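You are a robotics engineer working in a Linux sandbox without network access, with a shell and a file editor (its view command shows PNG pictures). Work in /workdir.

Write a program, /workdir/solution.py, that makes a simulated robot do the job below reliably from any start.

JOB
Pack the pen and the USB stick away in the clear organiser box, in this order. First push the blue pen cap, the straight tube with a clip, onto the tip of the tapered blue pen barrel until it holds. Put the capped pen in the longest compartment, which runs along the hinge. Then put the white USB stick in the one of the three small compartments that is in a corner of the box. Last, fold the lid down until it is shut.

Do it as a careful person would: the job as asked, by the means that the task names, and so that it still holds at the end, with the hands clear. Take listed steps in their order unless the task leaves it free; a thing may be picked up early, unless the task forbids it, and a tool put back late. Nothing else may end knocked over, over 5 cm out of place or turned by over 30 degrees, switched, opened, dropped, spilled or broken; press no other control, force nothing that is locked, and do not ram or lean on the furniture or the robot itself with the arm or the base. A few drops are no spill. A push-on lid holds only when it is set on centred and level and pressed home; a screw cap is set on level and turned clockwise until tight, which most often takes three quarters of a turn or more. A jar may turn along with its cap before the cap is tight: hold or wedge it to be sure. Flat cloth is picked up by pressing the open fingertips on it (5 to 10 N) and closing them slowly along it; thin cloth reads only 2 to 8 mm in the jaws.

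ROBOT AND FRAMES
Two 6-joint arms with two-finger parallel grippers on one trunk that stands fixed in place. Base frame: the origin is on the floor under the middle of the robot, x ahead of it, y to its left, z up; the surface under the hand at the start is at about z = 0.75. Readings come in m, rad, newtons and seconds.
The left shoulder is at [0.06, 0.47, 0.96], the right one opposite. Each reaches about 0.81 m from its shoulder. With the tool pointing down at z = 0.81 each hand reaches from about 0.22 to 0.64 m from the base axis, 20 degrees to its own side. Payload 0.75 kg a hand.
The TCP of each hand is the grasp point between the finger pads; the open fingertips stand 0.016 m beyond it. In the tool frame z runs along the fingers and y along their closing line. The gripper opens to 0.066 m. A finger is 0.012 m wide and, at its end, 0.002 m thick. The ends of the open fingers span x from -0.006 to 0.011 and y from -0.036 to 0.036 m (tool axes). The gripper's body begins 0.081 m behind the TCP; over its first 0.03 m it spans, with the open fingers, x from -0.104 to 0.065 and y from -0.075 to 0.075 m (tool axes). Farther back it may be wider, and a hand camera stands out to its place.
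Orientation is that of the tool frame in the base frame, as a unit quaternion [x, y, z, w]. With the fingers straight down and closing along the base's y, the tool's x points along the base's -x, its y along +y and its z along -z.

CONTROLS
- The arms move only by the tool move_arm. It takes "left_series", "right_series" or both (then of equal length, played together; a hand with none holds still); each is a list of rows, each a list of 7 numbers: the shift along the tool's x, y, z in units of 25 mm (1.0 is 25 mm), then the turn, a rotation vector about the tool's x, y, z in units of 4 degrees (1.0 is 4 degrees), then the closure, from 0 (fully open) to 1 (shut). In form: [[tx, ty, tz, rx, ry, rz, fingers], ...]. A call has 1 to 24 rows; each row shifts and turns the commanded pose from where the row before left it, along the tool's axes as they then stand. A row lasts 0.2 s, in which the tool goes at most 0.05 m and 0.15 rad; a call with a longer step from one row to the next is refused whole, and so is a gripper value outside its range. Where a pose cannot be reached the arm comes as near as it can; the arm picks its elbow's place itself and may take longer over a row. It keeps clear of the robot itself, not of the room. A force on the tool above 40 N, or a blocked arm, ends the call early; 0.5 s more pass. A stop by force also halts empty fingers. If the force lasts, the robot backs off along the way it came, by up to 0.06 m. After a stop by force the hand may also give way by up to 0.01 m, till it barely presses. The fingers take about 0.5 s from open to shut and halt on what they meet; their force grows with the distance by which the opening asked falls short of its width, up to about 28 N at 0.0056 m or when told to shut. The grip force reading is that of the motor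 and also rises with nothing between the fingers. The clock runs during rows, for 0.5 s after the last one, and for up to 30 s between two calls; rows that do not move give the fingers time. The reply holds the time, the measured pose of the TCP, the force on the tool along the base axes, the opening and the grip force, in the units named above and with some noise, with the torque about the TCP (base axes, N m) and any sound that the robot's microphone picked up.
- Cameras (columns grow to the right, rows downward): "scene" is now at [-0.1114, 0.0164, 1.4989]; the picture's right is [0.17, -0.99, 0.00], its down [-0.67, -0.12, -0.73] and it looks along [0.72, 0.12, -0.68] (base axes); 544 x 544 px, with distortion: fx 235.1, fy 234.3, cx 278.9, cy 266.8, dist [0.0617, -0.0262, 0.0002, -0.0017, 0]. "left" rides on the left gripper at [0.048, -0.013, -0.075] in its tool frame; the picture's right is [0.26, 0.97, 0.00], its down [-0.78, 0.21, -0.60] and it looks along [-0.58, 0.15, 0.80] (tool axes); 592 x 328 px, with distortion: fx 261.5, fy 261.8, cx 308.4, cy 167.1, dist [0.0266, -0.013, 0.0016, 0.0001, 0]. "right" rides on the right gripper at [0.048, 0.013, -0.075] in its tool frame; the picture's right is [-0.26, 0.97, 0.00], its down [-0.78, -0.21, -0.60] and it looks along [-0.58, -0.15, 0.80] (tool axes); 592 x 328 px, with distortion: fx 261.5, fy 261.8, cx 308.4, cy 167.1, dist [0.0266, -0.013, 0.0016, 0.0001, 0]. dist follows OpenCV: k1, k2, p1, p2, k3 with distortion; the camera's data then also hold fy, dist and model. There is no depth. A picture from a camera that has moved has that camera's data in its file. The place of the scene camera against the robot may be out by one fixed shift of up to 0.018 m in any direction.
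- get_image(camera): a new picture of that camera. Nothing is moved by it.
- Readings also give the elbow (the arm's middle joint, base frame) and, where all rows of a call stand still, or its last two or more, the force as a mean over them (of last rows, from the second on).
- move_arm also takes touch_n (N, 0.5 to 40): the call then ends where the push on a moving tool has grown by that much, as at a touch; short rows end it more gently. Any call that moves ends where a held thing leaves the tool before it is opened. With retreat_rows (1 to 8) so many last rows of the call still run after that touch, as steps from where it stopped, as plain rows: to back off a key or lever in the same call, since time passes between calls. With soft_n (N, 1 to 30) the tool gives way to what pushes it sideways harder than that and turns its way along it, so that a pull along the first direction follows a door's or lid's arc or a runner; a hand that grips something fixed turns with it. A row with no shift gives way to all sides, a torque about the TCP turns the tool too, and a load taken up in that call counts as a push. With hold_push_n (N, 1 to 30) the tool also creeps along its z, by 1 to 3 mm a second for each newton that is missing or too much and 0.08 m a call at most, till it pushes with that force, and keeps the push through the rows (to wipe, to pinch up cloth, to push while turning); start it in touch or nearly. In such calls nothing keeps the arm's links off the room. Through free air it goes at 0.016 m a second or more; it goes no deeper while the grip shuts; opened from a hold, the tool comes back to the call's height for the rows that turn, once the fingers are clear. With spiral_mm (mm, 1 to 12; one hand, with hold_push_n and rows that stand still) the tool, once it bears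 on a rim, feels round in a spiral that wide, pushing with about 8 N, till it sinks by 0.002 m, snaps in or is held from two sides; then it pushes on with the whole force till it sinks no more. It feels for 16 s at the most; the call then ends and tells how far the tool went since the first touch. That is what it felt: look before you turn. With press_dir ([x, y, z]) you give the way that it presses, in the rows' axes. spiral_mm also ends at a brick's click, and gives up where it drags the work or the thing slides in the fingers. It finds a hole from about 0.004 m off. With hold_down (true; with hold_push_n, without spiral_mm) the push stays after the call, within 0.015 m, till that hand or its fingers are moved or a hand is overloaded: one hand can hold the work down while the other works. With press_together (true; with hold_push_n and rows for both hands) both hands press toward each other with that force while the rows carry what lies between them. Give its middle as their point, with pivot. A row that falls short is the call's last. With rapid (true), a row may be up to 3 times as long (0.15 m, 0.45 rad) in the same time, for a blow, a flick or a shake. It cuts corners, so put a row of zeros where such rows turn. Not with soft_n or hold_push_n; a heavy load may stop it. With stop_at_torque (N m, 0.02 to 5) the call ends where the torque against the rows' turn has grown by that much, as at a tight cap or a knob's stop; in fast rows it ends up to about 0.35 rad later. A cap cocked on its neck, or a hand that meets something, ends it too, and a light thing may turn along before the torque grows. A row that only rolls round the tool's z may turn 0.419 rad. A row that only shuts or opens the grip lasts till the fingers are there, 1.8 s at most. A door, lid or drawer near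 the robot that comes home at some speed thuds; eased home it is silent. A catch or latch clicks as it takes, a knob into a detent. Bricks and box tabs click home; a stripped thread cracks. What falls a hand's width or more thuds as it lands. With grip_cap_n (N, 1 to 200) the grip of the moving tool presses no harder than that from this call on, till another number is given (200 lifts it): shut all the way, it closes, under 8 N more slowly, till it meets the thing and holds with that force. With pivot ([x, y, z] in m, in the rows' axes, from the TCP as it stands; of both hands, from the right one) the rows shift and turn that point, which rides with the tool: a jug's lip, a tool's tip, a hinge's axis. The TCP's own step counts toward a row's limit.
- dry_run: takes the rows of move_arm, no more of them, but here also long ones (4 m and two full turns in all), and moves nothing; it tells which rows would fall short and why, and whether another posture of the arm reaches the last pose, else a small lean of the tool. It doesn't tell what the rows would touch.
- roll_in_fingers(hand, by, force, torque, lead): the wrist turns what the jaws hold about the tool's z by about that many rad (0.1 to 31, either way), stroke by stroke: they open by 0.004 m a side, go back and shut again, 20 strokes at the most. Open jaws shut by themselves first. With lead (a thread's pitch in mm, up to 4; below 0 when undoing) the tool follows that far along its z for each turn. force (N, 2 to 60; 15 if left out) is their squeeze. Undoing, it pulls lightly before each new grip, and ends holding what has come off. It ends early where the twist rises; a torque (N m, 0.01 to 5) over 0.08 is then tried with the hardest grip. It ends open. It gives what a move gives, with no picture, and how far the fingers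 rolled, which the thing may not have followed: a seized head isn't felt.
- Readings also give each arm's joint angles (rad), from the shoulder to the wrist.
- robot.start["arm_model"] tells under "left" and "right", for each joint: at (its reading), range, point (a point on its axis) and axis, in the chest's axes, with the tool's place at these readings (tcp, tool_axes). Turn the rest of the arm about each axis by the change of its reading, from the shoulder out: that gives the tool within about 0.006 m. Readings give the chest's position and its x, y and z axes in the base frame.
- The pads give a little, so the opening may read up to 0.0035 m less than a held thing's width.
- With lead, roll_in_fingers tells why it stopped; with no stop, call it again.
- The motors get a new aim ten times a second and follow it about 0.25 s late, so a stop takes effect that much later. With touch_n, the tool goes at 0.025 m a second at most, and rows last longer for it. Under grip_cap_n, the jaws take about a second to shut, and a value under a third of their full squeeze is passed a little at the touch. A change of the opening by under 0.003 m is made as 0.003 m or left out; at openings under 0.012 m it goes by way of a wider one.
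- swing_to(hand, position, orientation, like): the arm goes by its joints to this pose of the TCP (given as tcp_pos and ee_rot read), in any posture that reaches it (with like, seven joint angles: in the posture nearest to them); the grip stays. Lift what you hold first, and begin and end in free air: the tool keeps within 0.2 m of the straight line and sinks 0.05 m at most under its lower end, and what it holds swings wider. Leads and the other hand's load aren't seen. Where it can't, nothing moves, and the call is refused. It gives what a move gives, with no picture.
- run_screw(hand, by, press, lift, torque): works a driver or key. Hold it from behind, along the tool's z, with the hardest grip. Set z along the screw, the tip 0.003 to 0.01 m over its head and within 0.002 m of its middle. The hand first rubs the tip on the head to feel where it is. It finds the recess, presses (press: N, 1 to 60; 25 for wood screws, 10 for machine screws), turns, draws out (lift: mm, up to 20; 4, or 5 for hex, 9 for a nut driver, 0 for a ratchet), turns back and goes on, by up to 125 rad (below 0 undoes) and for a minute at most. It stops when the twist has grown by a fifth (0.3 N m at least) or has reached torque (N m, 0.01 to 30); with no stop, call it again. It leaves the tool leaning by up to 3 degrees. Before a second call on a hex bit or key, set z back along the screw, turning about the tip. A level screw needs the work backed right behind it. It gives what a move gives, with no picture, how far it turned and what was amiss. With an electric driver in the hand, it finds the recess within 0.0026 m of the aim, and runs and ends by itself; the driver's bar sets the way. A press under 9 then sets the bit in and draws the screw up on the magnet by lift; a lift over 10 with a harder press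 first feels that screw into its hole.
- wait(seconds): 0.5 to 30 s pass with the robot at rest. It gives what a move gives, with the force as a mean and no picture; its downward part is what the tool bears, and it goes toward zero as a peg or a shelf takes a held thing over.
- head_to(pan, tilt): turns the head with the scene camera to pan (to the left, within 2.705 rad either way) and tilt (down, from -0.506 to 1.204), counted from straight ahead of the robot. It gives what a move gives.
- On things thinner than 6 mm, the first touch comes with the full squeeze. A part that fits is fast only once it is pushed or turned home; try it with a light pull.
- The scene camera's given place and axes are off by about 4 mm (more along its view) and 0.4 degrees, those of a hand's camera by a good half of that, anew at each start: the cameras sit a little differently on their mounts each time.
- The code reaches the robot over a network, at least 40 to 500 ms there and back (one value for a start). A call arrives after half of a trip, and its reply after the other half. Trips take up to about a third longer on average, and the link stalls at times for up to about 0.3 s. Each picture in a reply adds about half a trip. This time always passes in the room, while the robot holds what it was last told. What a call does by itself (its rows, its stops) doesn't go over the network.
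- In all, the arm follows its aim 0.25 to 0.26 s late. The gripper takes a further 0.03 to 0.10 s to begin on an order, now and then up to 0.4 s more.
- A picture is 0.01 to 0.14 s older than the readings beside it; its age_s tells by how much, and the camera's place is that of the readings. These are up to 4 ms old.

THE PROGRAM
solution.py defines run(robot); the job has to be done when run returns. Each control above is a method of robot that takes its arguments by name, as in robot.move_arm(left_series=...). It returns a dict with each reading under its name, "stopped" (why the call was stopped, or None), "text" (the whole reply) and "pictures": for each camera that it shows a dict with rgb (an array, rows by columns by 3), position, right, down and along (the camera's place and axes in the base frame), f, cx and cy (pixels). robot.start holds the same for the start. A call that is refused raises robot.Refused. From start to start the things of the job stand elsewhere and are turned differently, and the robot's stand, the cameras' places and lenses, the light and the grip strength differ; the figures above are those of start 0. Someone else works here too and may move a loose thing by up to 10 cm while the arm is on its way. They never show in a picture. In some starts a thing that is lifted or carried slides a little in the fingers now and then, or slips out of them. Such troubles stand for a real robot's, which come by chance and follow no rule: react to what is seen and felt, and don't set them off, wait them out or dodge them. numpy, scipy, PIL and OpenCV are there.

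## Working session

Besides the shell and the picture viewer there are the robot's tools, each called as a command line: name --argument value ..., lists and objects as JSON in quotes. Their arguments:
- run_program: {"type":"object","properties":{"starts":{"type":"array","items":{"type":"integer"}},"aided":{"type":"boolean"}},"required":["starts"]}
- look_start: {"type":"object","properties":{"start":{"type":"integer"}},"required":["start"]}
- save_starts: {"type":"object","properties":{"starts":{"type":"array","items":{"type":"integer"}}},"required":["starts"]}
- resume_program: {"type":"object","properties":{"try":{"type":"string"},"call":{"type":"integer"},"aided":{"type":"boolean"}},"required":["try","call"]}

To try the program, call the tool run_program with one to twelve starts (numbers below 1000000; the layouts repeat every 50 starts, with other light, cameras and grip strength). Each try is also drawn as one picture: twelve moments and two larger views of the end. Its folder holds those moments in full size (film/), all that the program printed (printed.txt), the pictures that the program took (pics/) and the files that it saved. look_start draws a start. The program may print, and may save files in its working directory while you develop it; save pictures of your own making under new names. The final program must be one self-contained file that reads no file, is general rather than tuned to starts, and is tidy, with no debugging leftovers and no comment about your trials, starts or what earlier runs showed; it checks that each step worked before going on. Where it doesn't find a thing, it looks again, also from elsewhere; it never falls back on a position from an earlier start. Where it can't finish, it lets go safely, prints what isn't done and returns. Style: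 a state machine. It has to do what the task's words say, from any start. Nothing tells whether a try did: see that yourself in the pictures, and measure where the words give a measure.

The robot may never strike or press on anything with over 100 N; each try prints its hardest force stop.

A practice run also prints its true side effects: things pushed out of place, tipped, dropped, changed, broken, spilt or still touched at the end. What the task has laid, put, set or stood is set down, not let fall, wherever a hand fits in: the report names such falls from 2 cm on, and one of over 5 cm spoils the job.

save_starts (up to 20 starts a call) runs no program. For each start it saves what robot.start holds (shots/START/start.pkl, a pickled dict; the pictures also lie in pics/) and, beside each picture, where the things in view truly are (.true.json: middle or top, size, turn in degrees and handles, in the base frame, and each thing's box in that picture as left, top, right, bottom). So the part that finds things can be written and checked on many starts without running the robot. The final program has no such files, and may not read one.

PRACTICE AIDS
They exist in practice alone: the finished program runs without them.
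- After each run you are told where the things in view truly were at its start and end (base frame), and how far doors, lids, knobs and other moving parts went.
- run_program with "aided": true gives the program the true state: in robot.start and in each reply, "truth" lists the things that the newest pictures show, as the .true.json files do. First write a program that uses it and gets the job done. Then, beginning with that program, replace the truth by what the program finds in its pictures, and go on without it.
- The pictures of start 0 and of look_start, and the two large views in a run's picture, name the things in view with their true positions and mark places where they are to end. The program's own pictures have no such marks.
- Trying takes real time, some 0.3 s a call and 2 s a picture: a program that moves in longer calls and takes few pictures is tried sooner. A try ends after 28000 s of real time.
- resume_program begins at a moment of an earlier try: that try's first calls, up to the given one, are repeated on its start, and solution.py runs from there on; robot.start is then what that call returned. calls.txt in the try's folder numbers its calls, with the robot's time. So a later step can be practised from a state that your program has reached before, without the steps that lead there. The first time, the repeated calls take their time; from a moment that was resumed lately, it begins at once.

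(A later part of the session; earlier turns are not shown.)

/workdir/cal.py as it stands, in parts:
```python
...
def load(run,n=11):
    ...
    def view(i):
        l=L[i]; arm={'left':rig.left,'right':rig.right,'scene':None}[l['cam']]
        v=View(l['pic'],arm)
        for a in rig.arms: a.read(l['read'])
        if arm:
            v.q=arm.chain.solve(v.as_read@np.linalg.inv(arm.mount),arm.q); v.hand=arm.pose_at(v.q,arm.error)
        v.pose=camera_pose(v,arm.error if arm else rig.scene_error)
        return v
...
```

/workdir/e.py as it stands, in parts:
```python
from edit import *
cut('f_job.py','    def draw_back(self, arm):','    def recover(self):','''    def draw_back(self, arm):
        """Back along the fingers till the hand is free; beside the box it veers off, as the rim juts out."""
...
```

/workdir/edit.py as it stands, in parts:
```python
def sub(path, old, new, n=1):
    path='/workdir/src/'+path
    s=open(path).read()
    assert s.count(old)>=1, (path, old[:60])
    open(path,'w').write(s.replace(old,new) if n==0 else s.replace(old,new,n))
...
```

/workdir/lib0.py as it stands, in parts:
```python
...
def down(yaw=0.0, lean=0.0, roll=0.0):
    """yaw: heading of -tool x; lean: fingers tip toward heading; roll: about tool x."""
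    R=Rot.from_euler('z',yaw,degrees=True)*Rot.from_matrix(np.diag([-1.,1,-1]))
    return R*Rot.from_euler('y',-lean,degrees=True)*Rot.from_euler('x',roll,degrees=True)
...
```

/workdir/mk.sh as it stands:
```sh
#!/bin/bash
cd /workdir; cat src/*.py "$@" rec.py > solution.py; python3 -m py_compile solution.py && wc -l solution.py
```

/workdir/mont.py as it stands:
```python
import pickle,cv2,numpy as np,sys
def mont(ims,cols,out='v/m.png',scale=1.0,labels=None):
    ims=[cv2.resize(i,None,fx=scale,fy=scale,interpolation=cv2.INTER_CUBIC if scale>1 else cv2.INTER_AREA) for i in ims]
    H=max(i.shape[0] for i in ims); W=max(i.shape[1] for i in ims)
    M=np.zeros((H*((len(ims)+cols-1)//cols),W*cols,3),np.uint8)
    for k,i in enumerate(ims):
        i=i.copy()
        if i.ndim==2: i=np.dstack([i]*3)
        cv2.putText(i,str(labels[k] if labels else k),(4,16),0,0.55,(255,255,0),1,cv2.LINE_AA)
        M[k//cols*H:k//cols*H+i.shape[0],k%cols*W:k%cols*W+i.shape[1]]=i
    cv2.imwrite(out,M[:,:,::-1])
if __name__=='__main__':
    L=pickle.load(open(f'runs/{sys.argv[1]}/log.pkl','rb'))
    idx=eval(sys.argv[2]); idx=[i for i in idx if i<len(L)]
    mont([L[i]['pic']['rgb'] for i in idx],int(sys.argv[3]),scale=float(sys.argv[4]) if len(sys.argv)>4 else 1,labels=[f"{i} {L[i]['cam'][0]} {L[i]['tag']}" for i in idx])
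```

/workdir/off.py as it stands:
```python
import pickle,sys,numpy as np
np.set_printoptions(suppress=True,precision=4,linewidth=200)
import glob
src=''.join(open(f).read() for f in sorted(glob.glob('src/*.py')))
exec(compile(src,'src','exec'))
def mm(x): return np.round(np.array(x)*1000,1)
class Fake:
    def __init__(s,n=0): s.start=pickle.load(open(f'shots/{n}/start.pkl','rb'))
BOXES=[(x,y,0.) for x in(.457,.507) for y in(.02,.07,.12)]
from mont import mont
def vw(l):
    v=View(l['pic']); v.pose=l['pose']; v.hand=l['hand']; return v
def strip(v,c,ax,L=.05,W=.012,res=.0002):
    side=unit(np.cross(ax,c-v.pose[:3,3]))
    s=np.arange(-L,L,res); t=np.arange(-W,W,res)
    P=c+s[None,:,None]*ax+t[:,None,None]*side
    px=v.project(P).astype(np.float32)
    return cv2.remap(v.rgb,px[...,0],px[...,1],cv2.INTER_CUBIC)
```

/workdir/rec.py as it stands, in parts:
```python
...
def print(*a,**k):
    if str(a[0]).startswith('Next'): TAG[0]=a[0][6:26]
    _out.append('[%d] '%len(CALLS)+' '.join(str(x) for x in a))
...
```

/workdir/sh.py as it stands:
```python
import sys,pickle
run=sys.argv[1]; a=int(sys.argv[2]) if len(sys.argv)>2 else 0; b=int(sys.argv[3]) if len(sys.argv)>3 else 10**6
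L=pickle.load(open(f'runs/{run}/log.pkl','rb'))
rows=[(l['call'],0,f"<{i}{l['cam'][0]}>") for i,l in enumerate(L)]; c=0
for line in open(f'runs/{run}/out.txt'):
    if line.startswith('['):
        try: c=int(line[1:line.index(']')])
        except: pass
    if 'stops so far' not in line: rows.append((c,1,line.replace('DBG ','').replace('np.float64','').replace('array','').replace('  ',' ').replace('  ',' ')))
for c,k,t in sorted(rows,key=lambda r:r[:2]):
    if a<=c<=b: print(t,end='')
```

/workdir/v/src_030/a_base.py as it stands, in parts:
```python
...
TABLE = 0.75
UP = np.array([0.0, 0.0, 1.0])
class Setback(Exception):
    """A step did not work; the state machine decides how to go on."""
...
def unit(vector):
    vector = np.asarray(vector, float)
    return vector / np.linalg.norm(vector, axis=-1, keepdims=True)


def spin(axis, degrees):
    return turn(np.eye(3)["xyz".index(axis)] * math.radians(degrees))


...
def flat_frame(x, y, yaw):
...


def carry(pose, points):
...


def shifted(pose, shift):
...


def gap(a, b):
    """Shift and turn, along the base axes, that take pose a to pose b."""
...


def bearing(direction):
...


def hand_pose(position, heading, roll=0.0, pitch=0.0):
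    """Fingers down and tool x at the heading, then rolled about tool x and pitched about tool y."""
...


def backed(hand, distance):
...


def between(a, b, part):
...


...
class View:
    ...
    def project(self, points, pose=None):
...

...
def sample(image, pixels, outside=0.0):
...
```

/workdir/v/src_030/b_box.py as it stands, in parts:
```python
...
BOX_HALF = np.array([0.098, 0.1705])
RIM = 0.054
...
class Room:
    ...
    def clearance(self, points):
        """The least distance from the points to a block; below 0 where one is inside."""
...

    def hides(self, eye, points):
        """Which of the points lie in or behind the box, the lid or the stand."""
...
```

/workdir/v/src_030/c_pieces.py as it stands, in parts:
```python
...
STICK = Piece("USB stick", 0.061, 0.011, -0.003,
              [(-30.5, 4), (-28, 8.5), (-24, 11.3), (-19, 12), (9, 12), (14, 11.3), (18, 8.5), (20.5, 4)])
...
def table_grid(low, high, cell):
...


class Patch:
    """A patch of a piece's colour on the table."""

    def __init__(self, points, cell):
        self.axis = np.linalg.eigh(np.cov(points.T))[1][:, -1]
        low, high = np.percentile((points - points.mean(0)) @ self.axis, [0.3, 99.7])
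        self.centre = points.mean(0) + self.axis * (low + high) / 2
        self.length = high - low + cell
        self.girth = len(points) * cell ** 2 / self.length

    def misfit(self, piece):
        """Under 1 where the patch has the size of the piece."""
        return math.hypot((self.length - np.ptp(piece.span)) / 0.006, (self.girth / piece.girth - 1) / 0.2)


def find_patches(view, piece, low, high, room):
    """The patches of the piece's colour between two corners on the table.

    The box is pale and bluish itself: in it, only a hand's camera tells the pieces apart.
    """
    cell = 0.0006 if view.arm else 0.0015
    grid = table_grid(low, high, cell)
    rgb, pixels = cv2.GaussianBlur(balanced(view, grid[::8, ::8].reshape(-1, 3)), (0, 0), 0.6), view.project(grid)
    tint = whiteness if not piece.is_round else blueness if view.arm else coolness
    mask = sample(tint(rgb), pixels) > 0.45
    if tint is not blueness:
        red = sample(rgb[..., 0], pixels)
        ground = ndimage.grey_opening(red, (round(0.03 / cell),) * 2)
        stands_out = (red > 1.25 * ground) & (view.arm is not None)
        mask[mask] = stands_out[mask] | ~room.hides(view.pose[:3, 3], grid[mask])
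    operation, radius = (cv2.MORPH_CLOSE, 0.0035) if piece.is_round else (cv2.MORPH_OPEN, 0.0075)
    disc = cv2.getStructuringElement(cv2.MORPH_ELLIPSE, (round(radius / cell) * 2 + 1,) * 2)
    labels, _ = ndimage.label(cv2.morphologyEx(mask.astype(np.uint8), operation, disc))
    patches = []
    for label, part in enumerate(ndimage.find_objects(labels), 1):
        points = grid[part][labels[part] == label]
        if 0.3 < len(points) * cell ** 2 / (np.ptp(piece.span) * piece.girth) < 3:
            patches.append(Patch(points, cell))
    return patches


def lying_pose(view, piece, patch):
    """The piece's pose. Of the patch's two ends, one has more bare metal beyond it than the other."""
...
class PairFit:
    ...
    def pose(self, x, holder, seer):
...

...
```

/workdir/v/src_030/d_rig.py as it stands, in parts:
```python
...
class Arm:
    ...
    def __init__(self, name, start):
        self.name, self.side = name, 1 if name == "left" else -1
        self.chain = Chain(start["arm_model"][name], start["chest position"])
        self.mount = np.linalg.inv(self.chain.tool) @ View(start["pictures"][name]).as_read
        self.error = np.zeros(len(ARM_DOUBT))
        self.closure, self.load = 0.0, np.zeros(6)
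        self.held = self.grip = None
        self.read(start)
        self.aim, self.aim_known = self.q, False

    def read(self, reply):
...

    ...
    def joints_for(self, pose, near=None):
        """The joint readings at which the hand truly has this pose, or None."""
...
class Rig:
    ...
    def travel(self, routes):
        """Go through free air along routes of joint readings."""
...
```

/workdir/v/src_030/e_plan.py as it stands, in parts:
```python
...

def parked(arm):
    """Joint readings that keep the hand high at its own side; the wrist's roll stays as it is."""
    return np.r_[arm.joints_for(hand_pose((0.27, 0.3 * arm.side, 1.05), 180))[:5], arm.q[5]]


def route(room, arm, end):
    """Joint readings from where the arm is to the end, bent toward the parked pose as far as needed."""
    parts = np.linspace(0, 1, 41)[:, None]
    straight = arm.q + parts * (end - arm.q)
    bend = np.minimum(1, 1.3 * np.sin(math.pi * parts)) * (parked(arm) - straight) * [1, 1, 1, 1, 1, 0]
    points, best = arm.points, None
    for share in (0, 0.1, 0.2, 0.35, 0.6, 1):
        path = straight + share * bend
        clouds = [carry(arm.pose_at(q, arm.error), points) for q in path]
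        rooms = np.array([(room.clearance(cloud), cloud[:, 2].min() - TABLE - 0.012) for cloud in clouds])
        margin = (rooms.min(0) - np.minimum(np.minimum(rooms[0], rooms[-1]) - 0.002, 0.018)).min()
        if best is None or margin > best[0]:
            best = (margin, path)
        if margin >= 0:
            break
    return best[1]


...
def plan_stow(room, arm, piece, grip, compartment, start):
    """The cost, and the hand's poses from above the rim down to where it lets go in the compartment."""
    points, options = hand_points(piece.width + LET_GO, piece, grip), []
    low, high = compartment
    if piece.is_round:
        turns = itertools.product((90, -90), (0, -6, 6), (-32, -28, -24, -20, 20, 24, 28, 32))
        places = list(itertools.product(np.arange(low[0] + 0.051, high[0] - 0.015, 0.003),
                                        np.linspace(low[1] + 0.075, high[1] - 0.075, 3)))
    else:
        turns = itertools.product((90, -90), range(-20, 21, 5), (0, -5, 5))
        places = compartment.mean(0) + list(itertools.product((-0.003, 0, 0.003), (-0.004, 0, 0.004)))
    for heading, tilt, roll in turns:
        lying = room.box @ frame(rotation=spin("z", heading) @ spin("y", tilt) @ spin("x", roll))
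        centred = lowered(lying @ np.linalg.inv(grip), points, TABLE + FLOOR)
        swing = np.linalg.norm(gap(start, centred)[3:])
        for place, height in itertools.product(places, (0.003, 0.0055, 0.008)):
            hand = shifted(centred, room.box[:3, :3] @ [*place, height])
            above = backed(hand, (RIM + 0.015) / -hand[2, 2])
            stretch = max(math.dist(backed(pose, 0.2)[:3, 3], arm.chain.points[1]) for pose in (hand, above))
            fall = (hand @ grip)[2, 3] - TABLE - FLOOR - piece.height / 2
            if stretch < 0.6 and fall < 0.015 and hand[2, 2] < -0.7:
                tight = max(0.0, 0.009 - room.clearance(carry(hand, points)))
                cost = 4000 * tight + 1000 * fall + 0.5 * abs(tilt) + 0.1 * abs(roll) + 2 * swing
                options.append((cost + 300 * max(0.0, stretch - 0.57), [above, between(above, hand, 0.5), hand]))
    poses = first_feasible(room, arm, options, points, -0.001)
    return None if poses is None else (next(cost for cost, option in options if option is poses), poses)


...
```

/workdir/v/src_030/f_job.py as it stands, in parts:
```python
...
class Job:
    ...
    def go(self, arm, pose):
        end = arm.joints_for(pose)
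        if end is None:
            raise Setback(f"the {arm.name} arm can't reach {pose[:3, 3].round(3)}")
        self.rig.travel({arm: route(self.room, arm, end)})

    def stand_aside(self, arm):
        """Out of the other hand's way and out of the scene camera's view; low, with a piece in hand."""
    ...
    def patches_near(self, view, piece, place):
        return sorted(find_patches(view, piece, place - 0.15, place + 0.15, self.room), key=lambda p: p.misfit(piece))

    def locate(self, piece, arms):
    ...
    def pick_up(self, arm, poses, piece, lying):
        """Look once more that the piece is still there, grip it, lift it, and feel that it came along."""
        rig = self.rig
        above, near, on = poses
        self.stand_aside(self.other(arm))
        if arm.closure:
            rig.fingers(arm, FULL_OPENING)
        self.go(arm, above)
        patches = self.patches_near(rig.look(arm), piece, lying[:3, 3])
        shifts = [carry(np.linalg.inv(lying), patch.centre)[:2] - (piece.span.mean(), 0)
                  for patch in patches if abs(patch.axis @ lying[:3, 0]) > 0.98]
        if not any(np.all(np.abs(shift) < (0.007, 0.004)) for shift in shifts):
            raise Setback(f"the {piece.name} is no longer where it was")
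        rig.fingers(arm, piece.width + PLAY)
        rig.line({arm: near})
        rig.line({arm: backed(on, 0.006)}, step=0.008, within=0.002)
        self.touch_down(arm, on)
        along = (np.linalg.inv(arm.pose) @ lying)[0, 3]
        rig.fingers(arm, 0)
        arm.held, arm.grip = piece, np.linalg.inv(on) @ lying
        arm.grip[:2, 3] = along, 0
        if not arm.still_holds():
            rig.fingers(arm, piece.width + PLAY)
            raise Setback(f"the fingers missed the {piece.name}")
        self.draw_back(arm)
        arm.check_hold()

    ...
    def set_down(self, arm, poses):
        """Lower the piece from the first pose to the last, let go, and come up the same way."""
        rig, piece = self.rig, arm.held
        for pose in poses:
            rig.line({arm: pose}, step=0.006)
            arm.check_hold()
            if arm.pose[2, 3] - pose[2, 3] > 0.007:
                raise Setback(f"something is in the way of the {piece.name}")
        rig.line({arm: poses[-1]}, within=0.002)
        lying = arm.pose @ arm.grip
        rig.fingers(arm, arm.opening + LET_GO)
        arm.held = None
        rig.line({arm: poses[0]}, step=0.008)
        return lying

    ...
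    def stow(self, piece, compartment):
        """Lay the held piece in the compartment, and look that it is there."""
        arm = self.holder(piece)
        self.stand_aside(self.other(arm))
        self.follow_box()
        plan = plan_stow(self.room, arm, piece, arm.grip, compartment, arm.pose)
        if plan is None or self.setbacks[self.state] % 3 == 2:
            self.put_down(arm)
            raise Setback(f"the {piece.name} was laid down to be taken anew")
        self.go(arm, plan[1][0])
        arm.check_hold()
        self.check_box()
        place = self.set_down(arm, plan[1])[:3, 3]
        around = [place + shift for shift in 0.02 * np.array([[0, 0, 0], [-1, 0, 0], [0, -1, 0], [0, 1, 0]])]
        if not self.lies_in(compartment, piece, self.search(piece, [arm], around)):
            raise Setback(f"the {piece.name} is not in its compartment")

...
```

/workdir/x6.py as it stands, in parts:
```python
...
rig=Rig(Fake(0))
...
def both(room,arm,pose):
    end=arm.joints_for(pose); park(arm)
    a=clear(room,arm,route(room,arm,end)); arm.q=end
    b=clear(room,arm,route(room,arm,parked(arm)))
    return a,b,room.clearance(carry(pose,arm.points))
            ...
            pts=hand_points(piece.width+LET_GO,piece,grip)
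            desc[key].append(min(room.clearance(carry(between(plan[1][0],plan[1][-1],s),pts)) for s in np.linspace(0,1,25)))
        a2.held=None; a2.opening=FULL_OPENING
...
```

```bash
cd /workdir && cat edit.py && python3 - <<'E'
from edit import sub
# --- stick by outline
sub('c_pieces.py','''    """A patch of a piece's colour on the table."""

    def __init__(self, points, cell):
        self.axis = np.linalg.eigh(np.cov(points.T))[1][:, -1]
        low, high = np.percentile((points - points.mean(0)) @ self.axis, [0.3, 99.7])
        self.centre = points.mean(0) + self.axis * (low + high) / 2
        self.length = high - low + cell
        self.girth = len(points) * cell ** 2 / self.length
''','''    """A patch on the table that may be the coloured part of a piece."""

    def __init__(self, centre, axis, length, girth):
        self.centre, self.axis, self.length, self.girth = centre, axis, length, girth

    @classmethod
    def of_cells(cls, points, cell):
        axis = np.linalg.eigh(np.cov(points.T))[1][:, -1]
        low, high = np.percentile((points - points.mean(0)) @ axis, [0.3, 99.7])
        length = high - low + cell
        return cls(points.mean(0) + axis * (low + high) / 2, axis, length, len(points) * cell ** 2 / length)
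''')
sub('c_pieces.py','''    The box is pale and bluish itself: in it, only a hand's camera tells the pieces apart.
''','''    The box is pale and bluish itself: in it, only the deep blue in a hand's picture counts.
''')
sub('c_pieces.py','''        red = sample(rgb[..., 0], pixels)
        ground = ndimage.grey_opening(red, (round(0.03 / cell),) * 2)
        stands_out = (red > 1.25 * ground) & (view.arm is not None)
        mask[mask] = stands_out[mask] | ~room.hides(view.pose[:3, 3], grid[mask])
''','''        mask[mask] = ~room.hides(view.pose[:3, 3], grid[mask])
''')
sub('c_pieces.py','''            patches.append(Patch(points, cell))
    return patches
''','''            patches.append(Patch.of_cells(points, cell))
    return patches


def find_stick(view, low, high):
    """The patch, if any, where a hand's picture has edges all along the stick's outline and none inside it.

    This holds in the box too, whose floor can be as pale as the stick. Points and directions are complex
    numbers here; a direction is squared, so that it doesn't matter which side of an edge is brighter.
    """
    cell, border, length = 0.001, 30, np.ptp(STICK.span)
    grid = table_grid(low, high, cell)
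    plan = np.log(sample(view.rgb.mean(-1), view.project(grid)) + 10)
    slope = ndimage.gaussian_filter(plan, 0.7, order=(1, 0)) + 1j * ndimage.gaussian_filter(plan, 0.7, order=(0, 1))
    energy = np.abs(slope) ** 2
    edges = ndimage.gaussian_filter(slope ** 2, 0.8) / (ndimage.gaussian_filter(energy, 0.8) + 0.01 ** 2)
    edges, roughness = np.pad(edges, border).astype(np.complex64), np.pad(energy / (energy + 0.04 ** 2), border)

    def mean_at(image, points, weights):
        corners = zip(*(np.round(part / cell).astype(int) + border for part in (points.real, points.imag)))
        return sum(image[i:i + plan.shape[0], j:j + plan.shape[1]] * complex(weight)
                   for (i, j), weight in zip(corners, weights)).real / len(points)

    line, radius = np.linspace(-0.5, 0.5, 11) * (length - STICK.width), 0.975 * STICK.width / 2
    arc, inside = np.exp(1j * np.radians(np.linspace(-75, 75, 11))), np.r_[line + radius / 3j, line - radius / 3j]
    end, side = (line[-1] + radius * arc, arc), (line + radius * 1j, np.full(11, 1j))
    best = (0.57, None)
    for axis in np.exp(1j * np.radians(np.arange(0, 180, 3))):
        parts = [mean_at(edges, way * axis * points, np.conj(axis * normals) ** 2)
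                 for points, normals in (end, side) for way in (1, -1)]
        score = (np.mean(parts, 0) + np.min(parts, 0) - mean_at(roughness, axis * inside, np.ones(22))) / 2
        if score.max() > best[0]:
            centre = grid.reshape(-1, 3)[score.argmax()]
            best = (score.max(), Patch(centre, np.array([axis.real, axis.imag, 0]), length, STICK.girth))
    return best[1]
''')
sub('f_job.py','''        return sorted(find_patches(view, piece, place - 0.15, place + 0.15, self.room), key=lambda p: p.misfit(piece))
''','''        """What a hand's picture shows of the piece around the place, the likeliest patch first."""
        low, high = place - 0.15, place + 0.15
        stick = find_stick(view, low, high) if piece is STICK else None
        return [stick] if stick else sorted(find_patches(view, piece, low, high, self.room),
                                            key=lambda patch: patch.misfit(piece))
''')
# --- routes
sub('e_plan.py','''def parked(arm):
    """Joint readings that keep the hand high at its own side; the wrist's roll stays as it is."""
    return np.r_[arm.joints_for(hand_pose((0.27, 0.3 * arm.side, 1.05), 180))[:5], arm.q[5]]
''','''def parked(arm, aside=0.3):
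    """Joint readings that keep the hand high at its own side; the wrist's roll stays as it is."""
    return np.r_[arm.joints_for(hand_pose((0.27, aside * arm.side, 1.05), 180))[:5], arm.q[5]]
''')
sub('e_plan.py','''    """Joint readings from where the arm is to the end, bent toward the parked pose as far as needed."""
    parts = np.linspace(0, 1, 41)[:, None]
    straight = arm.q + parts * (end - arm.q)
    bend = np.minimum(1, 1.3 * np.sin(math.pi * parts)) * (parked(arm) - straight) * [1, 1, 1, 1, 1, 0]
    points, best = arm.points, None
    for share in (0, 0.1, 0.2, 0.35, 0.6, 1):
        path = straight + share * bend
''','''    """Joint readings from where the arm is to the end, and whether they keep the hand clear of the room.

    They are bent toward the parked pose as far as needed, or else toward one farther aside.
    """
    parts = np.linspace(0, 1, 41)[:, None]
    straight = arm.q + parts * (end - arm.q)
    bulge = np.minimum(1, 1.3 * np.sin(math.pi * parts)) * [1, 1, 1, 1, 1, 0]
    points, best = arm.points, None
    for aside, share in itertools.product((0.3, 0.6), (0, 0.1, 0.2, 0.35, 0.6, 1)):
        path = straight + share * bulge * (parked(arm, aside) - straight)
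''')
sub('e_plan.py','''            best = (margin, path)
        if margin >= 0:
            break
    return best[1]
''','''            best = (margin, path, margin >= 0 or rooms[:, 0].min() > 0.005)
        if margin >= 0:
            break
    return best[1:]
''')
sub('f_job.py','''        self.rig.travel({arm: route(self.room, arm, end)})

    def stand_aside''','''        path, is_clear = route(self.room, arm, end)
        if not is_clear:
            raise Setback(f"the {arm.name} hand has no clear way to {pose[:3, 3].round(3)}")
        self.rig.travel({arm: path})

    def stand_aside''')
sub('f_job.py','''            self.rig.travel({arm: route(self.room, arm, end)})
''','''            self.rig.travel({arm: route(self.room, arm, end)[0]})
''')
# --- descent
sub('e_plan.py','''            above = backed(hand, (RIM + 0.015) / -hand[2, 2])
''','''            above = shifted(hand, (RIM + 0.015) * UP)
''')
sub('e_plan.py','''poses from above the rim down to where''','''poses from above the rim straight down to where''')
# --- no blind retry
sub('d_rig.py','''        self.held = self.grip = None
''','''        self.held, self.grip, self.grip_in_doubt = None, None, False
''')
sub('f_job.py','''        arm.held, arm.grip = piece, np.linalg.inv(on) @ lying
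''','''        arm.held, arm.grip, arm.grip_in_doubt = piece, np.linalg.inv(on) @ lying, False
''')
sub('f_job.py','''            if arm.pose[2, 3] - pose[2, 3] > 0.007:
''','''            if arm.pose[2, 3] - pose[2, 3] > 0.007:
                arm.grip_in_doubt = True
''')
sub('f_job.py','''        if plan is None or self.setbacks[self.state] % 3 == 2:
''','''        if plan is None or arm.grip_in_doubt:
''')
E
sed -i 's/clear(room,arm,route(room,arm,end))/clear(room,arm,route(room,arm,end)[0])/; s/route(room,arm,parked(arm)))/route(room,arm,parked(arm))[0])/' x6.py; python3 x6.py 80
```

```text
def sub(path, old, new, n=1):
    path='/workdir/src/'+path
    s=open(path).read()
    assert s.count(old)>=1, (path, old[:60])
    open(path,'w').write(s.replace(old,new) if n==0 else s.replace(old,new,n))
def cut(path, start, end, new):
    path='/workdir/src/'+path
    s=open(path).read(); a=s.index(start); b=s.index(end,a) if end else len(s)
    open(path,'w').write(s[:a]+new+s[b:])
look 80 none 0 under 4mm 0 under 8 0
[[  18.    17.4   23.   446.1  336.9]
 [  19.8   41.1   68.1  466.3  355.9]
 [  20.3   20.3   20.3  553.7 -241.6]
 [  24.3   39.2   39.2  548.1 -261.1]
 [  26.    31.7   31.7  501.8  306.9]]
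take 80 none 0 under 4mm 0 under 8 0
[[   9.6    9.6    9.6  554.1  313.4]
 [  18.    20.8   20.8  553.7 -241.6]
 [  18.7   18.7   18.7  554.3  326.2]
 [  21.7   22.5   22.4  556.9  327.3]
 [  22.7   22.7   22.7  572.9  286.5]]
stow 80 none 0 under 4mm 0 under 8 0
[[ 20.4  26.   26.  460.6 119.8]
 [ 21.6  21.6  21.6 459.5 121. ]
 [ 21.6  21.6  21.6 511.6  70. ]
 [ 21.9  21.9  21.9 507.4 121.2]
 [ 23.7  23.7  23.7 461.7 120.5]]
stowpen 74 none 6 under 4mm 69 under 8 69
[[-11.4 -11.2   2.1 453.7 120.4]
 [-11.3 -11.4   5.  459.1 119. ]
 [-11.  -10.3   5.6 459.3  20.6]
 [ -9.6 -10.8   5.7 460.  111.9]
 [-10.7 -10.3   5.6 455.6  24.4]]
stow descent [2.6 3.4 5.  5.6 5.6]
stowpen descent [-1.  -0.1  2.7  3.2  4.1]
210.4931116104126
```

```bash
cd /workdir && python3 - <<'E'
from edit import sub
sub('e_plan.py','''            above = shifted(hand, (RIM + 0.015) * UP)
''','''            above = shifted(hand, (RIM + 0.015) * way / way[2])
''')
sub('e_plan.py','''        swing = np.linalg.norm(gap(start, centred)[3:])
''','''        swing, way = np.linalg.norm(gap(start, centred)[3:]), centred[:3, 2] if piece.is_round else UP
''')
sub('e_plan.py','''    """The cost, and the hand's poses from above the rim straight down to where it lets go in the compartment."""
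''','''    """The cost, and the hand's poses from above the rim down to where it lets go in the compartment.

    The pen goes in along the fingers, which lean away from the lid; the stick has little room and goes straight down.
    """
''')
s=open('x6.py').read()
s=s.replace("desc[key].append(min(room.clearance(carry(between(plan[1][0],plan[1][-1],s),pts)) for s in np.linspace(0,1,25)))","cl=[room.clearance(carry(between(plan[1][0],plan[1][-1],s),pts)) for s in np.linspace(0,1,25)]; desc[key].append(min(cl))\n            if min(cl)<0.002: print(key,a2.name,mm(cl[::2]))")
open('x6.py','w').write(s)
E
python3 x6.py 80
```

```text
stowpen right [19.1 14.2 10.8  7.7  4.6  1.8 -0.3 -1.1 -0.6  0.1 -0.7 -1.  -0.2]
stowpen right [19.1 14.4 11.2  8.1  4.9  1.8 -0.5 -1.2 -1.1 -1.1 -0.9 -1.2 -0.4]
stowpen right [19.1 14.4 11.2  8.1  4.9  1.8 -0.5 -1.2 -1.1 -1.1 -0.9 -1.2 -0.4]
stowpen right [19.5 15.5 12.4  9.3  6.2  3.3  0.8 -1.2 -0.4 -0.1 -0.9 -0.8 -0. ]
stowpen left [19.1 14.4 11.2  8.1  4.9  1.8 -0.5 -1.2 -1.1 -1.1 -1.1 -1.2 -1. ]
look 80 none 0 under 4mm 0 under 8 0
[[  18.    17.4   23.   446.1  336.9]
 [  19.8   41.1   68.1  466.3  355.9]
 [  20.3   20.3   20.3  553.7 -241.6]
 [  24.3   39.2   39.2  548.1 -261.1]
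 [  26.    31.7   31.7  501.8  306.9]]
take 80 none 0 under 4mm 0 under 8 0
[[   9.6    9.6    9.6  554.1  313.4]
 [  18.    20.8   20.8  553.7 -241.6]
 [  18.7   18.7   18.7  554.3  326.2]
 [  21.7   22.5   22.4  556.9  327.3]
 [  22.7   22.7   22.7  572.9  286.5]]
stow 80 none 0 under 4mm 0 under 8 0
[[ 20.4  26.   26.  460.6 119.8]
 [ 21.6  21.6  21.6 459.5 121. ]
 [ 21.6  21.6  21.6 511.6  70. ]
 [ 21.9  21.9  21.9 507.4 121.2]
 [ 23.7  23.7  23.7 461.7 120.5]]
stowpen 74 none 6 under 4mm 0 under 8 0
[[ 18.3  19.6  29.9 459.   27. ]
 [ 18.4  18.3  29.9 454.   22.7]
 [ 19.5  28.1  35.4 455.   68.2]
 [ 20.6  20.6  20.6 504.1 116.7]
 [ 20.8  20.8  20.8 508.2 124.2]]
stow descent [2.6 3.4 5.  5.6 5.6]
stowpen descent [-1.2 -1.1  4.6  5.1  5.7]
171.890394449234
```

```bash
cd /workdir && cat > t38.py <<'E'
from off import *
import time
D=pickle.load(open('/tmp/ds.pkl','rb')); T=[]; E={False:[],True:[]}; n=0
for k,d in enumerate(D):
    s=d['stick']
    if s and s['centre'][2]>0.76: continue
    if 'USB' not in d['tag'] and k%3: continue
    v=vw(d); b=d['box']; box=flat_frame(*b['centre'][:2],np.radians(b['yaw']+90))
    ray=v.pose[:3,:3]@unit([0,-0.235,1]); place=v.pose[:3,3]+ray*(TABLE-v.pose[2,3])/ray[2]
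    t=time.time(); p=find_stick(v,place-0.15,place+0.15); T.append(time.time()-t); n+=1
    near=bool(s) and math.dist(place[:2],s['centre'][:2])<0.03
    if p and (not s or math.dist(p.centre[:2],s['centre'][:2])>0.02): print('FALSE',k,d['run'],d['i'],d['tag'],p.centre,s and s['centre'])
    elif near and not p: print('MISSED',k,d['run'],d['i'])
    elif near:
        inbox=bool(np.all(np.abs(carry(np.linalg.inv(box),s['centre'])[:2])<BOX_HALF))
        P=lying_pose(v,STICK,p); ax=spin('z',s['yaw'])[:,0]; e=P[:3,3]-s['centre']
        E[inbox].append([e@ax*1e3,e@np.cross(UP,ax)*1e3,(bearing(P[:3,0])-s['yaw']+90)%180-90,P[:3,0]@ax>0])
for k,e in E.items(): e=np.array(e); print(k,len(e),e.mean(0),e.std(0),np.abs(e).max(0))
print(n,np.mean(T))
E
python3 t38.py
```

```text
FALSE 303 025_start29 18 pick up the barrel. [ 0.4064 -0.1685  0.757 ] [0.345, -0.289, 0.755]
FALSE 363 026_start58 18 pick up the barrel. [ 0.4576 -0.1667  0.757 ] [0.261, -0.222, 0.755]
FALSE 420 026_start63 18 pick up the barrel. [ 0.415  -0.1599  0.757 ] [0.355, -0.309, 0.755]
FALSE 519 027_start73 15 pick up the barrel. [ 0.4151 -0.0289  0.757 ] [0.336, -0.262, 0.755]
FALSE 666 033_start48213 50 pick up the USB stic [0.5565 0.1476 0.757 ] [0.415, -0.111, 0.757]
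False 107 [-0.7267 -0.0673 -0.0561  1.    ] [3.1826 3.257  1.7121 0.    ] [7.2693 7.3665 5.     1.    ]
True 57 [-7.1671  0.2864  0.4912  0.4386] [5.9058 3.5749 2.1285 0.4962] [17.5774  7.6598  4.      1.    ]
352 0.2750386731191115
```

```bash
cd /workdir && cat > t36.py <<'E'
from off import *
D=pickle.load(open('/tmp/ds.pkl','rb')); ims=[]
for k in (303,363,420,519,666):
    d=D[k]; v=vw(d)
    ray=v.pose[:3,:3]@unit([0,-0.235,1]); place=v.pose[:3,3]+ray*(TABLE-v.pose[2,3])/ray[2]
    p=find_stick(v,place-0.15,place+0.15); im=np.ascontiguousarray(v.rgb.astype(np.uint8))
    a,b=v.project([p.centre-0.0255*p.axis,p.centre+0.0255*p.axis]).round().astype(int).tolist(); cv2.line(im,a,b,(255,0,0),1); ims.append(im)
    print(k,math.dist(place,p.centre),math.degrees(math.acos(unit(v.pose[:3,3]-p.centre)[2])))
mont(ims,2,scale=0.8)
E
python3 t36.py
```

```text
303 0.1656351411989619 61.706086014528786
363 0.16776769653303358 61.59293620558694
420 0.16561702811003476 61.15912556697614
519 0.1264950591920493 36.44684546587265
666 0.15994374010882717 35.73004181728802
```

View /workdir/v/m.png

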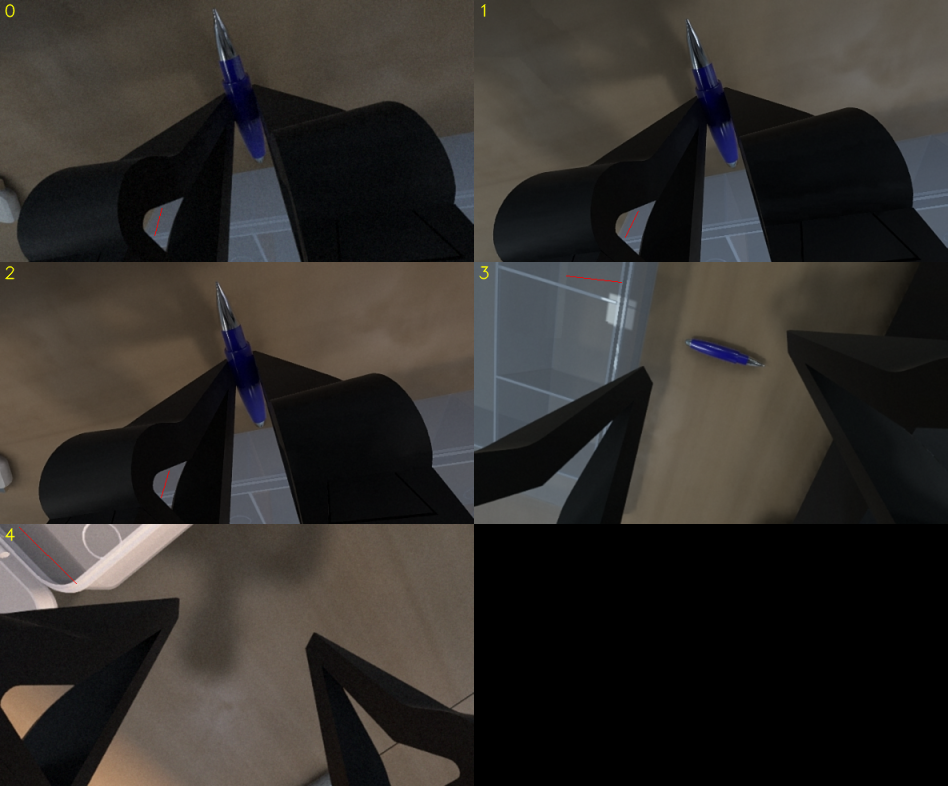

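```bash
cd /workdir && python3 - <<'E'
from edit import sub
sub('c_pieces.py','''    plan = np.log(sample(view.rgb.mean(-1), view.project(grid)) + 10)
    slope = ndimage.gaussian_filter(plan, 0.7, order=(1, 0)) + 1j * ndimage.gaussian_filter(plan, 0.7, order=(0, 1))
''','''    plan = np.log(sample(view.rgb.mean(-1), view.project(grid), np.nan) + 10)
    by_x, by_y = (np.nan_to_num(ndimage.gaussian_filter(plan, 0.7, order=order)) for order in ((1, 0), (0, 1)))
    slope = by_x + 1j * by_y
''')
E
python3 t38.py; ./mk.sh; awk 'length>120' src/*.py
```

```text
FALSE 303 025_start29 18 pick up the barrel. [ 0.4064 -0.1685  0.757 ] [0.345, -0.289, 0.755]
FALSE 363 026_start58 18 pick up the barrel. [ 0.4576 -0.1667  0.757 ] [0.261, -0.222, 0.755]
FALSE 420 026_start63 18 pick up the barrel. [ 0.415  -0.1599  0.757 ] [0.355, -0.309, 0.755]
False 107 [-0.7267 -0.0673 -0.0561  1.    ] [3.1826 3.257  1.7121 0.    ] [7.2693 7.3665 5.     1.    ]
True 57 [-7.1671  0.2864  0.4912  0.4386] [5.9058 3.5749 2.1285 0.4962] [17.5774  7.6598  4.      1.    ]
352 0.27316422760486603
1696 solution.py
```

run_program --starts '[48213,813339,38,45,7,19]' --aided true

```text
start 48213: the program ran to its end; ended at 250 s after 138 calls; force stops 0; side effects: none; picture: runs/037_start48213/film.png
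truly, at the start (base frame, m): pen barrel middle [0.29, -0.05, 0.756], turned -90.0 degrees; organiser's long back compartment top [0.504, -0.032, 0.752], turned -90.0 degrees; wide USB stick middle [0.355, -0.309, 0.755], turned -40.0 degrees; organiser's right small compartment top [0.411, -0.106, 0.752], turned -90.0 degrees; organiser lid middle [0.564, 0.02, 0.904], turned to 86.0 degrees (shut 0.0, open 191.0); organiser latch middle [0.543, 0.02, 1.01], turned to 26.0 degrees (shut 0.0, open 80.0); pen cap middle [0.259, 0.1, 0.758], turned -90.0 degrees; organiser box middle [0.457, 0.02, 0.777], turned -90.0 degrees
truly, at the end (base frame, m): pen barrel middle [0.541, -0.093, 0.759], turned 180.0 degrees; organiser's long back compartment top [0.506, -0.033, 0.752], turned -90.0 degrees; wide USB stick middle [0.415, -0.115, 0.757], turned -94.0 degrees; organiser's right small compartment top [0.412, -0.108, 0.752], turned -90.0 degrees; organiser lid middle [0.461, 0.018, 0.813], turned to -0.0 degrees (shut 0.0, open 191.0); organiser latch middle [0.354, 0.018, 0.8], turned to 26.0 degrees (shut 0.0, open 80.0); organiser box middle [0.458, 0.018, 0.777], turned -90.0 degrees
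truly, parts that move: organiser lid turns from 0 (shut) to 191 (open) degrees: 86 at the start, -0 to 86 on the way, -0 at the end; organiser latch turns from 0 (shut) to 80 (open) degrees: 26 at the start, 26 to 26 on the way, 26 at the end
[138] Done: the capped pen and the USB stick are in their compartments and the lid is shut.

start 813339: the program ran to its end; ended at 287 s after 152 calls; force stops 0; side effects: none; picture: runs/037_start813339/film.png
truly, at the start (base frame, m): pen barrel middle [0.34, 0.05, 0.756], turned -90.0 degrees; organiser's long back compartment top [0.554, 0.068, 0.752], turned -90.0 degrees; wide USB stick middle [0.514, -0.117, 0.755], turned -168.0 degrees; organiser's right small compartment top [0.461, -0.006, 0.752], turned -90.0 degrees; organiser lid middle [0.614, 0.12, 0.904], turned to 86.0 degrees (shut 0.0, open 191.0); organiser latch middle [0.593, 0.12, 1.01], turned to 26.0 degrees (shut 0.0, open 80.0); pen cap middle [0.309, 0.2, 0.758], turned -90.0 degrees; organiser box middle [0.507, 0.12, 0.777], turned -90.0 degrees
truly, at the end (base frame, m): pen barrel middle [0.592, 0.131, 0.759], turned -178.0 degrees; organiser's long back compartment top [0.555, 0.067, 0.752], turned -90.0 degrees; wide USB stick middle [0.466, -0.015, 0.757], turned -89.0 degrees; organiser's right small compartment top [0.461, -0.008, 0.752], turned -90.0 degrees; organiser lid middle [0.51, 0.119, 0.813], turned to -0.0 degrees (shut 0.0, open 191.0); organiser box middle [0.508, 0.119, 0.777], turned -90.0 degrees
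truly, parts that move: organiser lid turns from 0 (shut) to 191 (open) degrees: 86 at the start, -0 to 86 on the way, -0 at the end; organiser latch turns from 0 (shut) to 80 (open) degrees: 26 at the start, 26 to 26 on the way, 26 at the end
[152] Done: the capped pen and the USB stick are in their compartments and the lid is shut.

start 38: the program ran to its end; ended at 279 s after 154 calls; force stops 0; side effects: none; picture: runs/037_start38/film.png
truly, at the start (base frame, m): pen barrel middle [0.29, -0.05, 0.756], turned -90.0 degrees; organiser's long back compartment top [0.504, -0.032, 0.752], turned -90.0 degrees; wide USB stick middle [0.402, -0.314, 0.755], turned -179.0 degrees; organiser's right small compartment top [0.411, -0.106, 0.752], turned -90.0 degrees; organiser lid middle [0.564, 0.02, 0.904], turned to 86.0 degrees (shut 0.0, open 191.0); organiser latch middle [0.543, 0.02, 1.01], turned to 26.0 degrees (shut 0.0, open 80.0); pen cap middle [0.259, 0.1, 0.758], turned -90.0 degrees; organiser box middle [0.457, 0.02, 0.777], turned -90.0 degrees
truly, at the end (base frame, m): pen barrel middle [0.542, -0.09, 0.759], turned 180.0 degrees; organiser's long back compartment top [0.506, -0.034, 0.752], turned -90.0 degrees; wide USB stick middle [0.42, -0.114, 0.757], turned -78.0 degrees; organiser lid middle [0.461, 0.018, 0.813], turned to -0.0 degrees (shut 0.0, open 191.0); organiser box middle [0.459, 0.018, 0.777], turned -90.0 degrees
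truly, parts that move: organiser lid turns from 0 (shut) to 191 (open) degrees: 86 at the start, -0 to 86 on the way, -0 at the end; organiser latch turns from 0 (shut) to 80 (open) degrees: 26 at the start, 26 to 26 on the way, 26 at the end
[154] Done: the capped pen and the USB stick are in their compartments and the lid is shut.

start 45: the program ran to its end; ended at 273 s after 164 calls; force stops 0; side effects: none; picture: runs/037_start45/film.png
truly, at the start (base frame, m): pen barrel middle [0.29, 0.0, 0.756], turned -90.0 degrees; organiser's long back compartment top [0.504, 0.018, 0.752], turned -90.0 degrees; wide USB stick middle [0.354, -0.308, 0.755], turned -152.0 degrees; organiser's right small compartment top [0.411, -0.056, 0.752], turned -90.0 degrees; organiser lid middle [0.564, 0.07, 0.904], turned to 86.0 degrees (shut 0.0, open 191.0); organiser latch middle [0.543, 0.07, 1.01], turned to 26.0 degrees (shut 0.0, open 80.0); pen cap middle [0.259, 0.15, 0.758], turned -90.0 degrees; organiser box middle [0.457, 0.07, 0.777], turned -90.0 degrees
truly, at the end (base frame, m): pen barrel middle [0.528, 0.079, 0.759], turned -112.0 degrees; organiser's long back compartment top [0.499, 0.02, 0.752], turned -88.0 degrees; wide USB stick middle [0.412, -0.058, 0.757], turned 98.0 degrees; organiser's right small compartment top [0.409, -0.058, 0.752], turned -88.0 degrees; organiser lid middle [0.453, 0.07, 0.813], turned to -0.0 degrees (shut 0.0, open 191.0); organiser box middle [0.45, 0.07, 0.777], turned -88.0 degrees
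truly, parts that move: organiser lid turns from 0 (shut) to 191 (open) degrees: 86 at the start, -0 to 86 on the way, -0 at the end; organiser latch turns from 0 (shut) to 80 (open) degrees: 26 at the start, 26 to 26 on the way, 26 at the end
[111] Setback: a move was stopped: stopped in row 3 (right hand): the held thing left the tool; the commanded pose is now the measured one.
[164] Done: the capped pen and the USB stick are in their compartments and the lid is shut.

start 7: the program ran to its end; ended at 266 s after 148 calls; force stops 0; side effects: none; picture: runs/037_start7/film.png
truly, at the start (base frame, m): pen barrel middle [0.29, -0.05, 0.756], turned -90.0 degrees; organiser's long back compartment top [0.504, -0.032, 0.752], turned -90.0 degrees; wide USB stick middle [0.359, -0.362, 0.755], turned -154.0 degrees; organiser's right small compartment top [0.411, -0.106, 0.752], turned -90.0 degrees; organiser lid middle [0.564, 0.02, 0.904], turned to 86.0 degrees (shut 0.0, open 191.0); organiser latch middle [0.543, 0.02, 1.01], turned to 26.0 degrees (shut 0.0, open 80.0); pen cap middle [0.259, 0.1, 0.758], turned -90.0 degrees; organiser box middle [0.457, 0.02, 0.777], turned -90.0 degrees
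truly, at the end (base frame, m): pen barrel middle [0.543, -0.093, 0.759], turned 178.0 degrees; organiser's long back compartment top [0.505, -0.033, 0.752], turned -90.0 degrees; wide USB stick middle [0.416, -0.103, 0.757], turned 90.0 degrees; organiser's right small compartment top [0.412, -0.108, 0.752], turned -90.0 degrees; organiser lid middle [0.461, 0.019, 0.813], turned to -0.0 degrees (shut 0.0, open 191.0); organiser latch middle [0.354, 0.019, 0.8], turned to 26.0 degrees (shut 0.0, open 80.0); organiser box middle [0.458, 0.019, 0.777], turned -90.0 degrees
truly, parts that move: organiser lid turns from 0 (shut) to 191 (open) degrees: 86 at the start, -0 to 86.1 on the way, -0 at the end; organiser latch turns from 0 (shut) to 80 (open) degrees: 26 at the start, 26 to 26 on the way, 26 at the end
[148] Done: the capped pen and the USB stick are in their compartments and the lid is shut.

start 19: the program ran to its end; ended at 261 s after 138 calls; force stops 0; side effects: none; picture: runs/037_start19/film.png
truly, at the start (base frame, m): pen barrel middle [0.29, -0.05, 0.756], turned -90.0 degrees; organiser's long back compartment top [0.504, -0.032, 0.752], turned -90.0 degrees; wide USB stick middle [0.475, -0.202, 0.755], turned -109.0 degrees; organiser's right small compartment top [0.411, -0.106, 0.752], turned -90.0 degrees; organiser lid middle [0.564, 0.02, 0.904], turned to 86.0 degrees (shut 0.0, open 191.0); organiser latch middle [0.543, 0.02, 1.01], turned to 26.0 degrees (shut 0.0, open 80.0); pen cap middle [0.259, 0.1, 0.758], turned -90.0 degrees; organiser box middle [0.457, 0.02, 0.777], turned -90.0 degrees
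truly, at the end (base frame, m): pen barrel middle [0.528, -0.093, 0.759], turned 180.0 degrees; organiser's long back compartment top [0.505, -0.033, 0.752], turned -90.0 degrees; wide USB stick middle [0.416, -0.11, 0.757], turned -94.0 degrees; organiser's right small compartment top [0.411, -0.108, 0.752], turned -90.0 degrees; organiser lid middle [0.46, 0.019, 0.813], turned to -0.0 degrees (shut 0.0, open 191.0); organiser box middle [0.458, 0.019, 0.777], turned -90.0 degrees
truly, parts that move: organiser lid turns from 0 (shut) to 191 (open) degrees: 86 at the start, -0 to 86 on the way, -0 at the end; organiser latch turns from 0 (shut) to 80 (open) degrees: 26 at the start, 26 to 26 on the way, 26 at the end
[138] Done: the capped pen and the USB stick are in their compartments and the lid is shut.
```

```bash
cd /workdir && python3 sh.py 037_start45 60 170 | cut -c1-220; python3 - <<'E'
import pickle
L=pickle.load(open('runs/037_start45/log.pkl','rb'))
for i,l in enumerate(L):
    if i<19: continue
    T={o['name']:o for o in l['truth'] or []}
    g=lambda n:(T[n]['centre'],T[n]['yaw'],T[n].get('tilt')) if n in T else None
    print(i,l['call'],l['cam'][0],l['tag'],g('organiser box'),g('pen barrel'),g('pen cap'),g('wide USB stick'))
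E
python3 mont.py 037_start45 "range(22,38)" 4 0.5
```

```text
<18r><19l><20r><21l><22r>[78] TEXT heard: snap
[81] Next: put the pen in the long compartment.
<23s><24s><25l>[96] Next: pick up the USB stick.
<26s><27r><28r>[111] STOPPED stopped in row 3 (right hand): the held thing left the tool; the commanded pose is now the measured one
[111] TEXT stopped in row 3 (right hand): the held thing left the tool; the commanded pose is now the measured one
[111] Setback: a move was stopped: stopped in row 3 (right hand): the held thing left the tool; the commanded pose is now the measured one.
[115] Next: pick up the USB stick.
<29s><30r><31r>[130] Next: put the USB stick in the corner compartment.
<32s><33s><34r>[143] Next: fold the lid down.
<35s><36s>[155] TEXT heard: thud
[157] Next: make sure that the lid is shut.
<37s>[164] Done: the capped pen and the USB stick are in their compartments and the lid is shut.
19 63 l push the cap onto th ([0.457, 0.07, 0.777], -90.0, 0) ([0.283, 0.018, 0.83], -90.0, 90) ([0.236, 0.041, 0.836], -90.0, 90) ([0.354, -0.308, 0.755], -152.0, 0)
20 64 r push the cap onto th ([0.457, 0.07, 0.777], -90.0, 0) ([0.283, 0.018, 0.83], -90.0, 90) ([0.236, 0.041, 0.836], -90.0, 90) ([0.354, -0.308, 0.755], -152.0, 0)
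21 70 l push the cap onto th ([0.457, 0.07, 0.777], -90.0, 0) ([0.294, 0.04, 0.837], -91.0, 90) ([0.237, 0.04, 0.836], -90.0, 90) ([0.354, -0.308, 0.755], -152.0, 0)
22 71 r push the cap onto th ([0.457, 0.07, 0.777], -90.0, 0) ([0.294, 0.04, 0.837], -91.0, 90) ([0.237, 0.04, 0.836], -90.0, 90) ([0.354, -0.308, 0.755], -152.0, 0)
23 83 s put the pen in the l ([0.457, 0.07, 0.777], -90.0, 0) ([0.283, 0.04, 0.836], -91.0, 89) ([0.24, 0.04, 0.837], -89.0, 89) ([0.354, -0.308, 0.755], -152.0, 0)
24 85 s put the pen in the l ([0.457, 0.07, 0.777], -90.0, 0) ([0.489, 0.084, 0.838], 0.0, 89) ([0.489, 0.041, 0.839], 2.0, 89) ([0.354, -0.308, 0.755], -152.0, 0)
25 96 l put the pen in the l ([0.457, 0.07, 0.777], -90.0, 0) ([0.535, 0.076, 0.759], -116.0, 90) ([0.535, 0.033, 0.76], 1.0, 90) ([0.354, -0.308, 0.755], -152.0, 0)
26 98 s pick up the USB stic ([0.457, 0.07, 0.777], -90.0, 0) ([0.535, 0.076, 0.759], -116.0, 90) None ([0.354, -0.308, 0.755], -152.0, 0)
27 101 r pick up the USB stic ([0.457, 0.07, 0.777], -90.0, 0) ([0.535, 0.076, 0.759], -116.0, 90) ([0.535, 0.033, 0.76], 1.0, 90) ([0.354, -0.308, 0.755], -152.0, 0)
28 103 r pick up the USB stic ([0.457, 0.07, 0.777], -90.0, 0) ([0.535, 0.076, 0.759], -116.0, 90) ([0.535, 0.033, 0.76], 1.0, 90) ([0.354, -0.308, 0.755], -152.0, 0)
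29 116 s pick up the USB stic ([0.457, 0.07, 0.777], -90.0, 0) ([0.535, 0.076, 0.759], -116.0, 90) None ([0.353, -0.305, 0.755], 173.0, 0)
30 119 r pick up the USB stic ([0.457, 0.07, 0.777], -90.0, 0) ([0.535, 0.076, 0.759], -116.0, 90) ([0.535, 0.033, 0.76], 1.0, 90) ([0.353, -0.305, 0.755], 173.0, 0)
31 122 r pick up the USB stic ([0.457, 0.07, 0.777], -90.0, 0) ([0.535, 0.076, 0.759], -116.0, 90) ([0.535, 0.033, 0.76], 1.0, 90) ([0.353, -0.305, 0.755], 173.0, 0)
32 131 s put the USB stick in ([0.457, 0.07, 0.777], -90.0, 0) ([0.535, 0.076, 0.759], -116.0, 90) ([0.535, 0.033, 0.76], 1.0, 90) ([0.354, -0.306, 0.785], 175.0, 0)
33 133 s put the USB stick in ([0.457, 0.07, 0.777], -90.0, 0) ([0.535, 0.076, 0.759], -116.0, 90) ([0.535, 0.033, 0.76], 1.0, 90) ([0.413, -0.054, 0.833], 90.0, 6)
34 143 r put the USB stick in ([0.457, 0.07, 0.777], -90.0, 0) ([0.535, 0.076, 0.759], -115.0, 90) ([0.535, 0.033, 0.76], 1.0, 90) ([0.413, -0.056, 0.757], 95.0, 0)
35 145 s fold the lid down. ([0.457, 0.07, 0.777], -90.0, 0) ([0.535, 0.076, 0.759], -115.0, 90) None ([0.413, -0.056, 0.757], 95.0, 0)
36 148 s fold the lid down. ([0.457, 0.07, 0.777], -90.0, 0) ([0.535, 0.076, 0.759], -115.0, 90) ([0.535, 0.033, 0.76], 1.0, 90) ([0.413, -0.056, 0.757], 95.0, 0)
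37 158 s make sure that the l ([0.448, 0.072, 0.777], -88.0, 0) ([0.526, 0.081, 0.759], -112.0, 90) None ([0.409, -0.055, 0.757], 98.0, 0)
```

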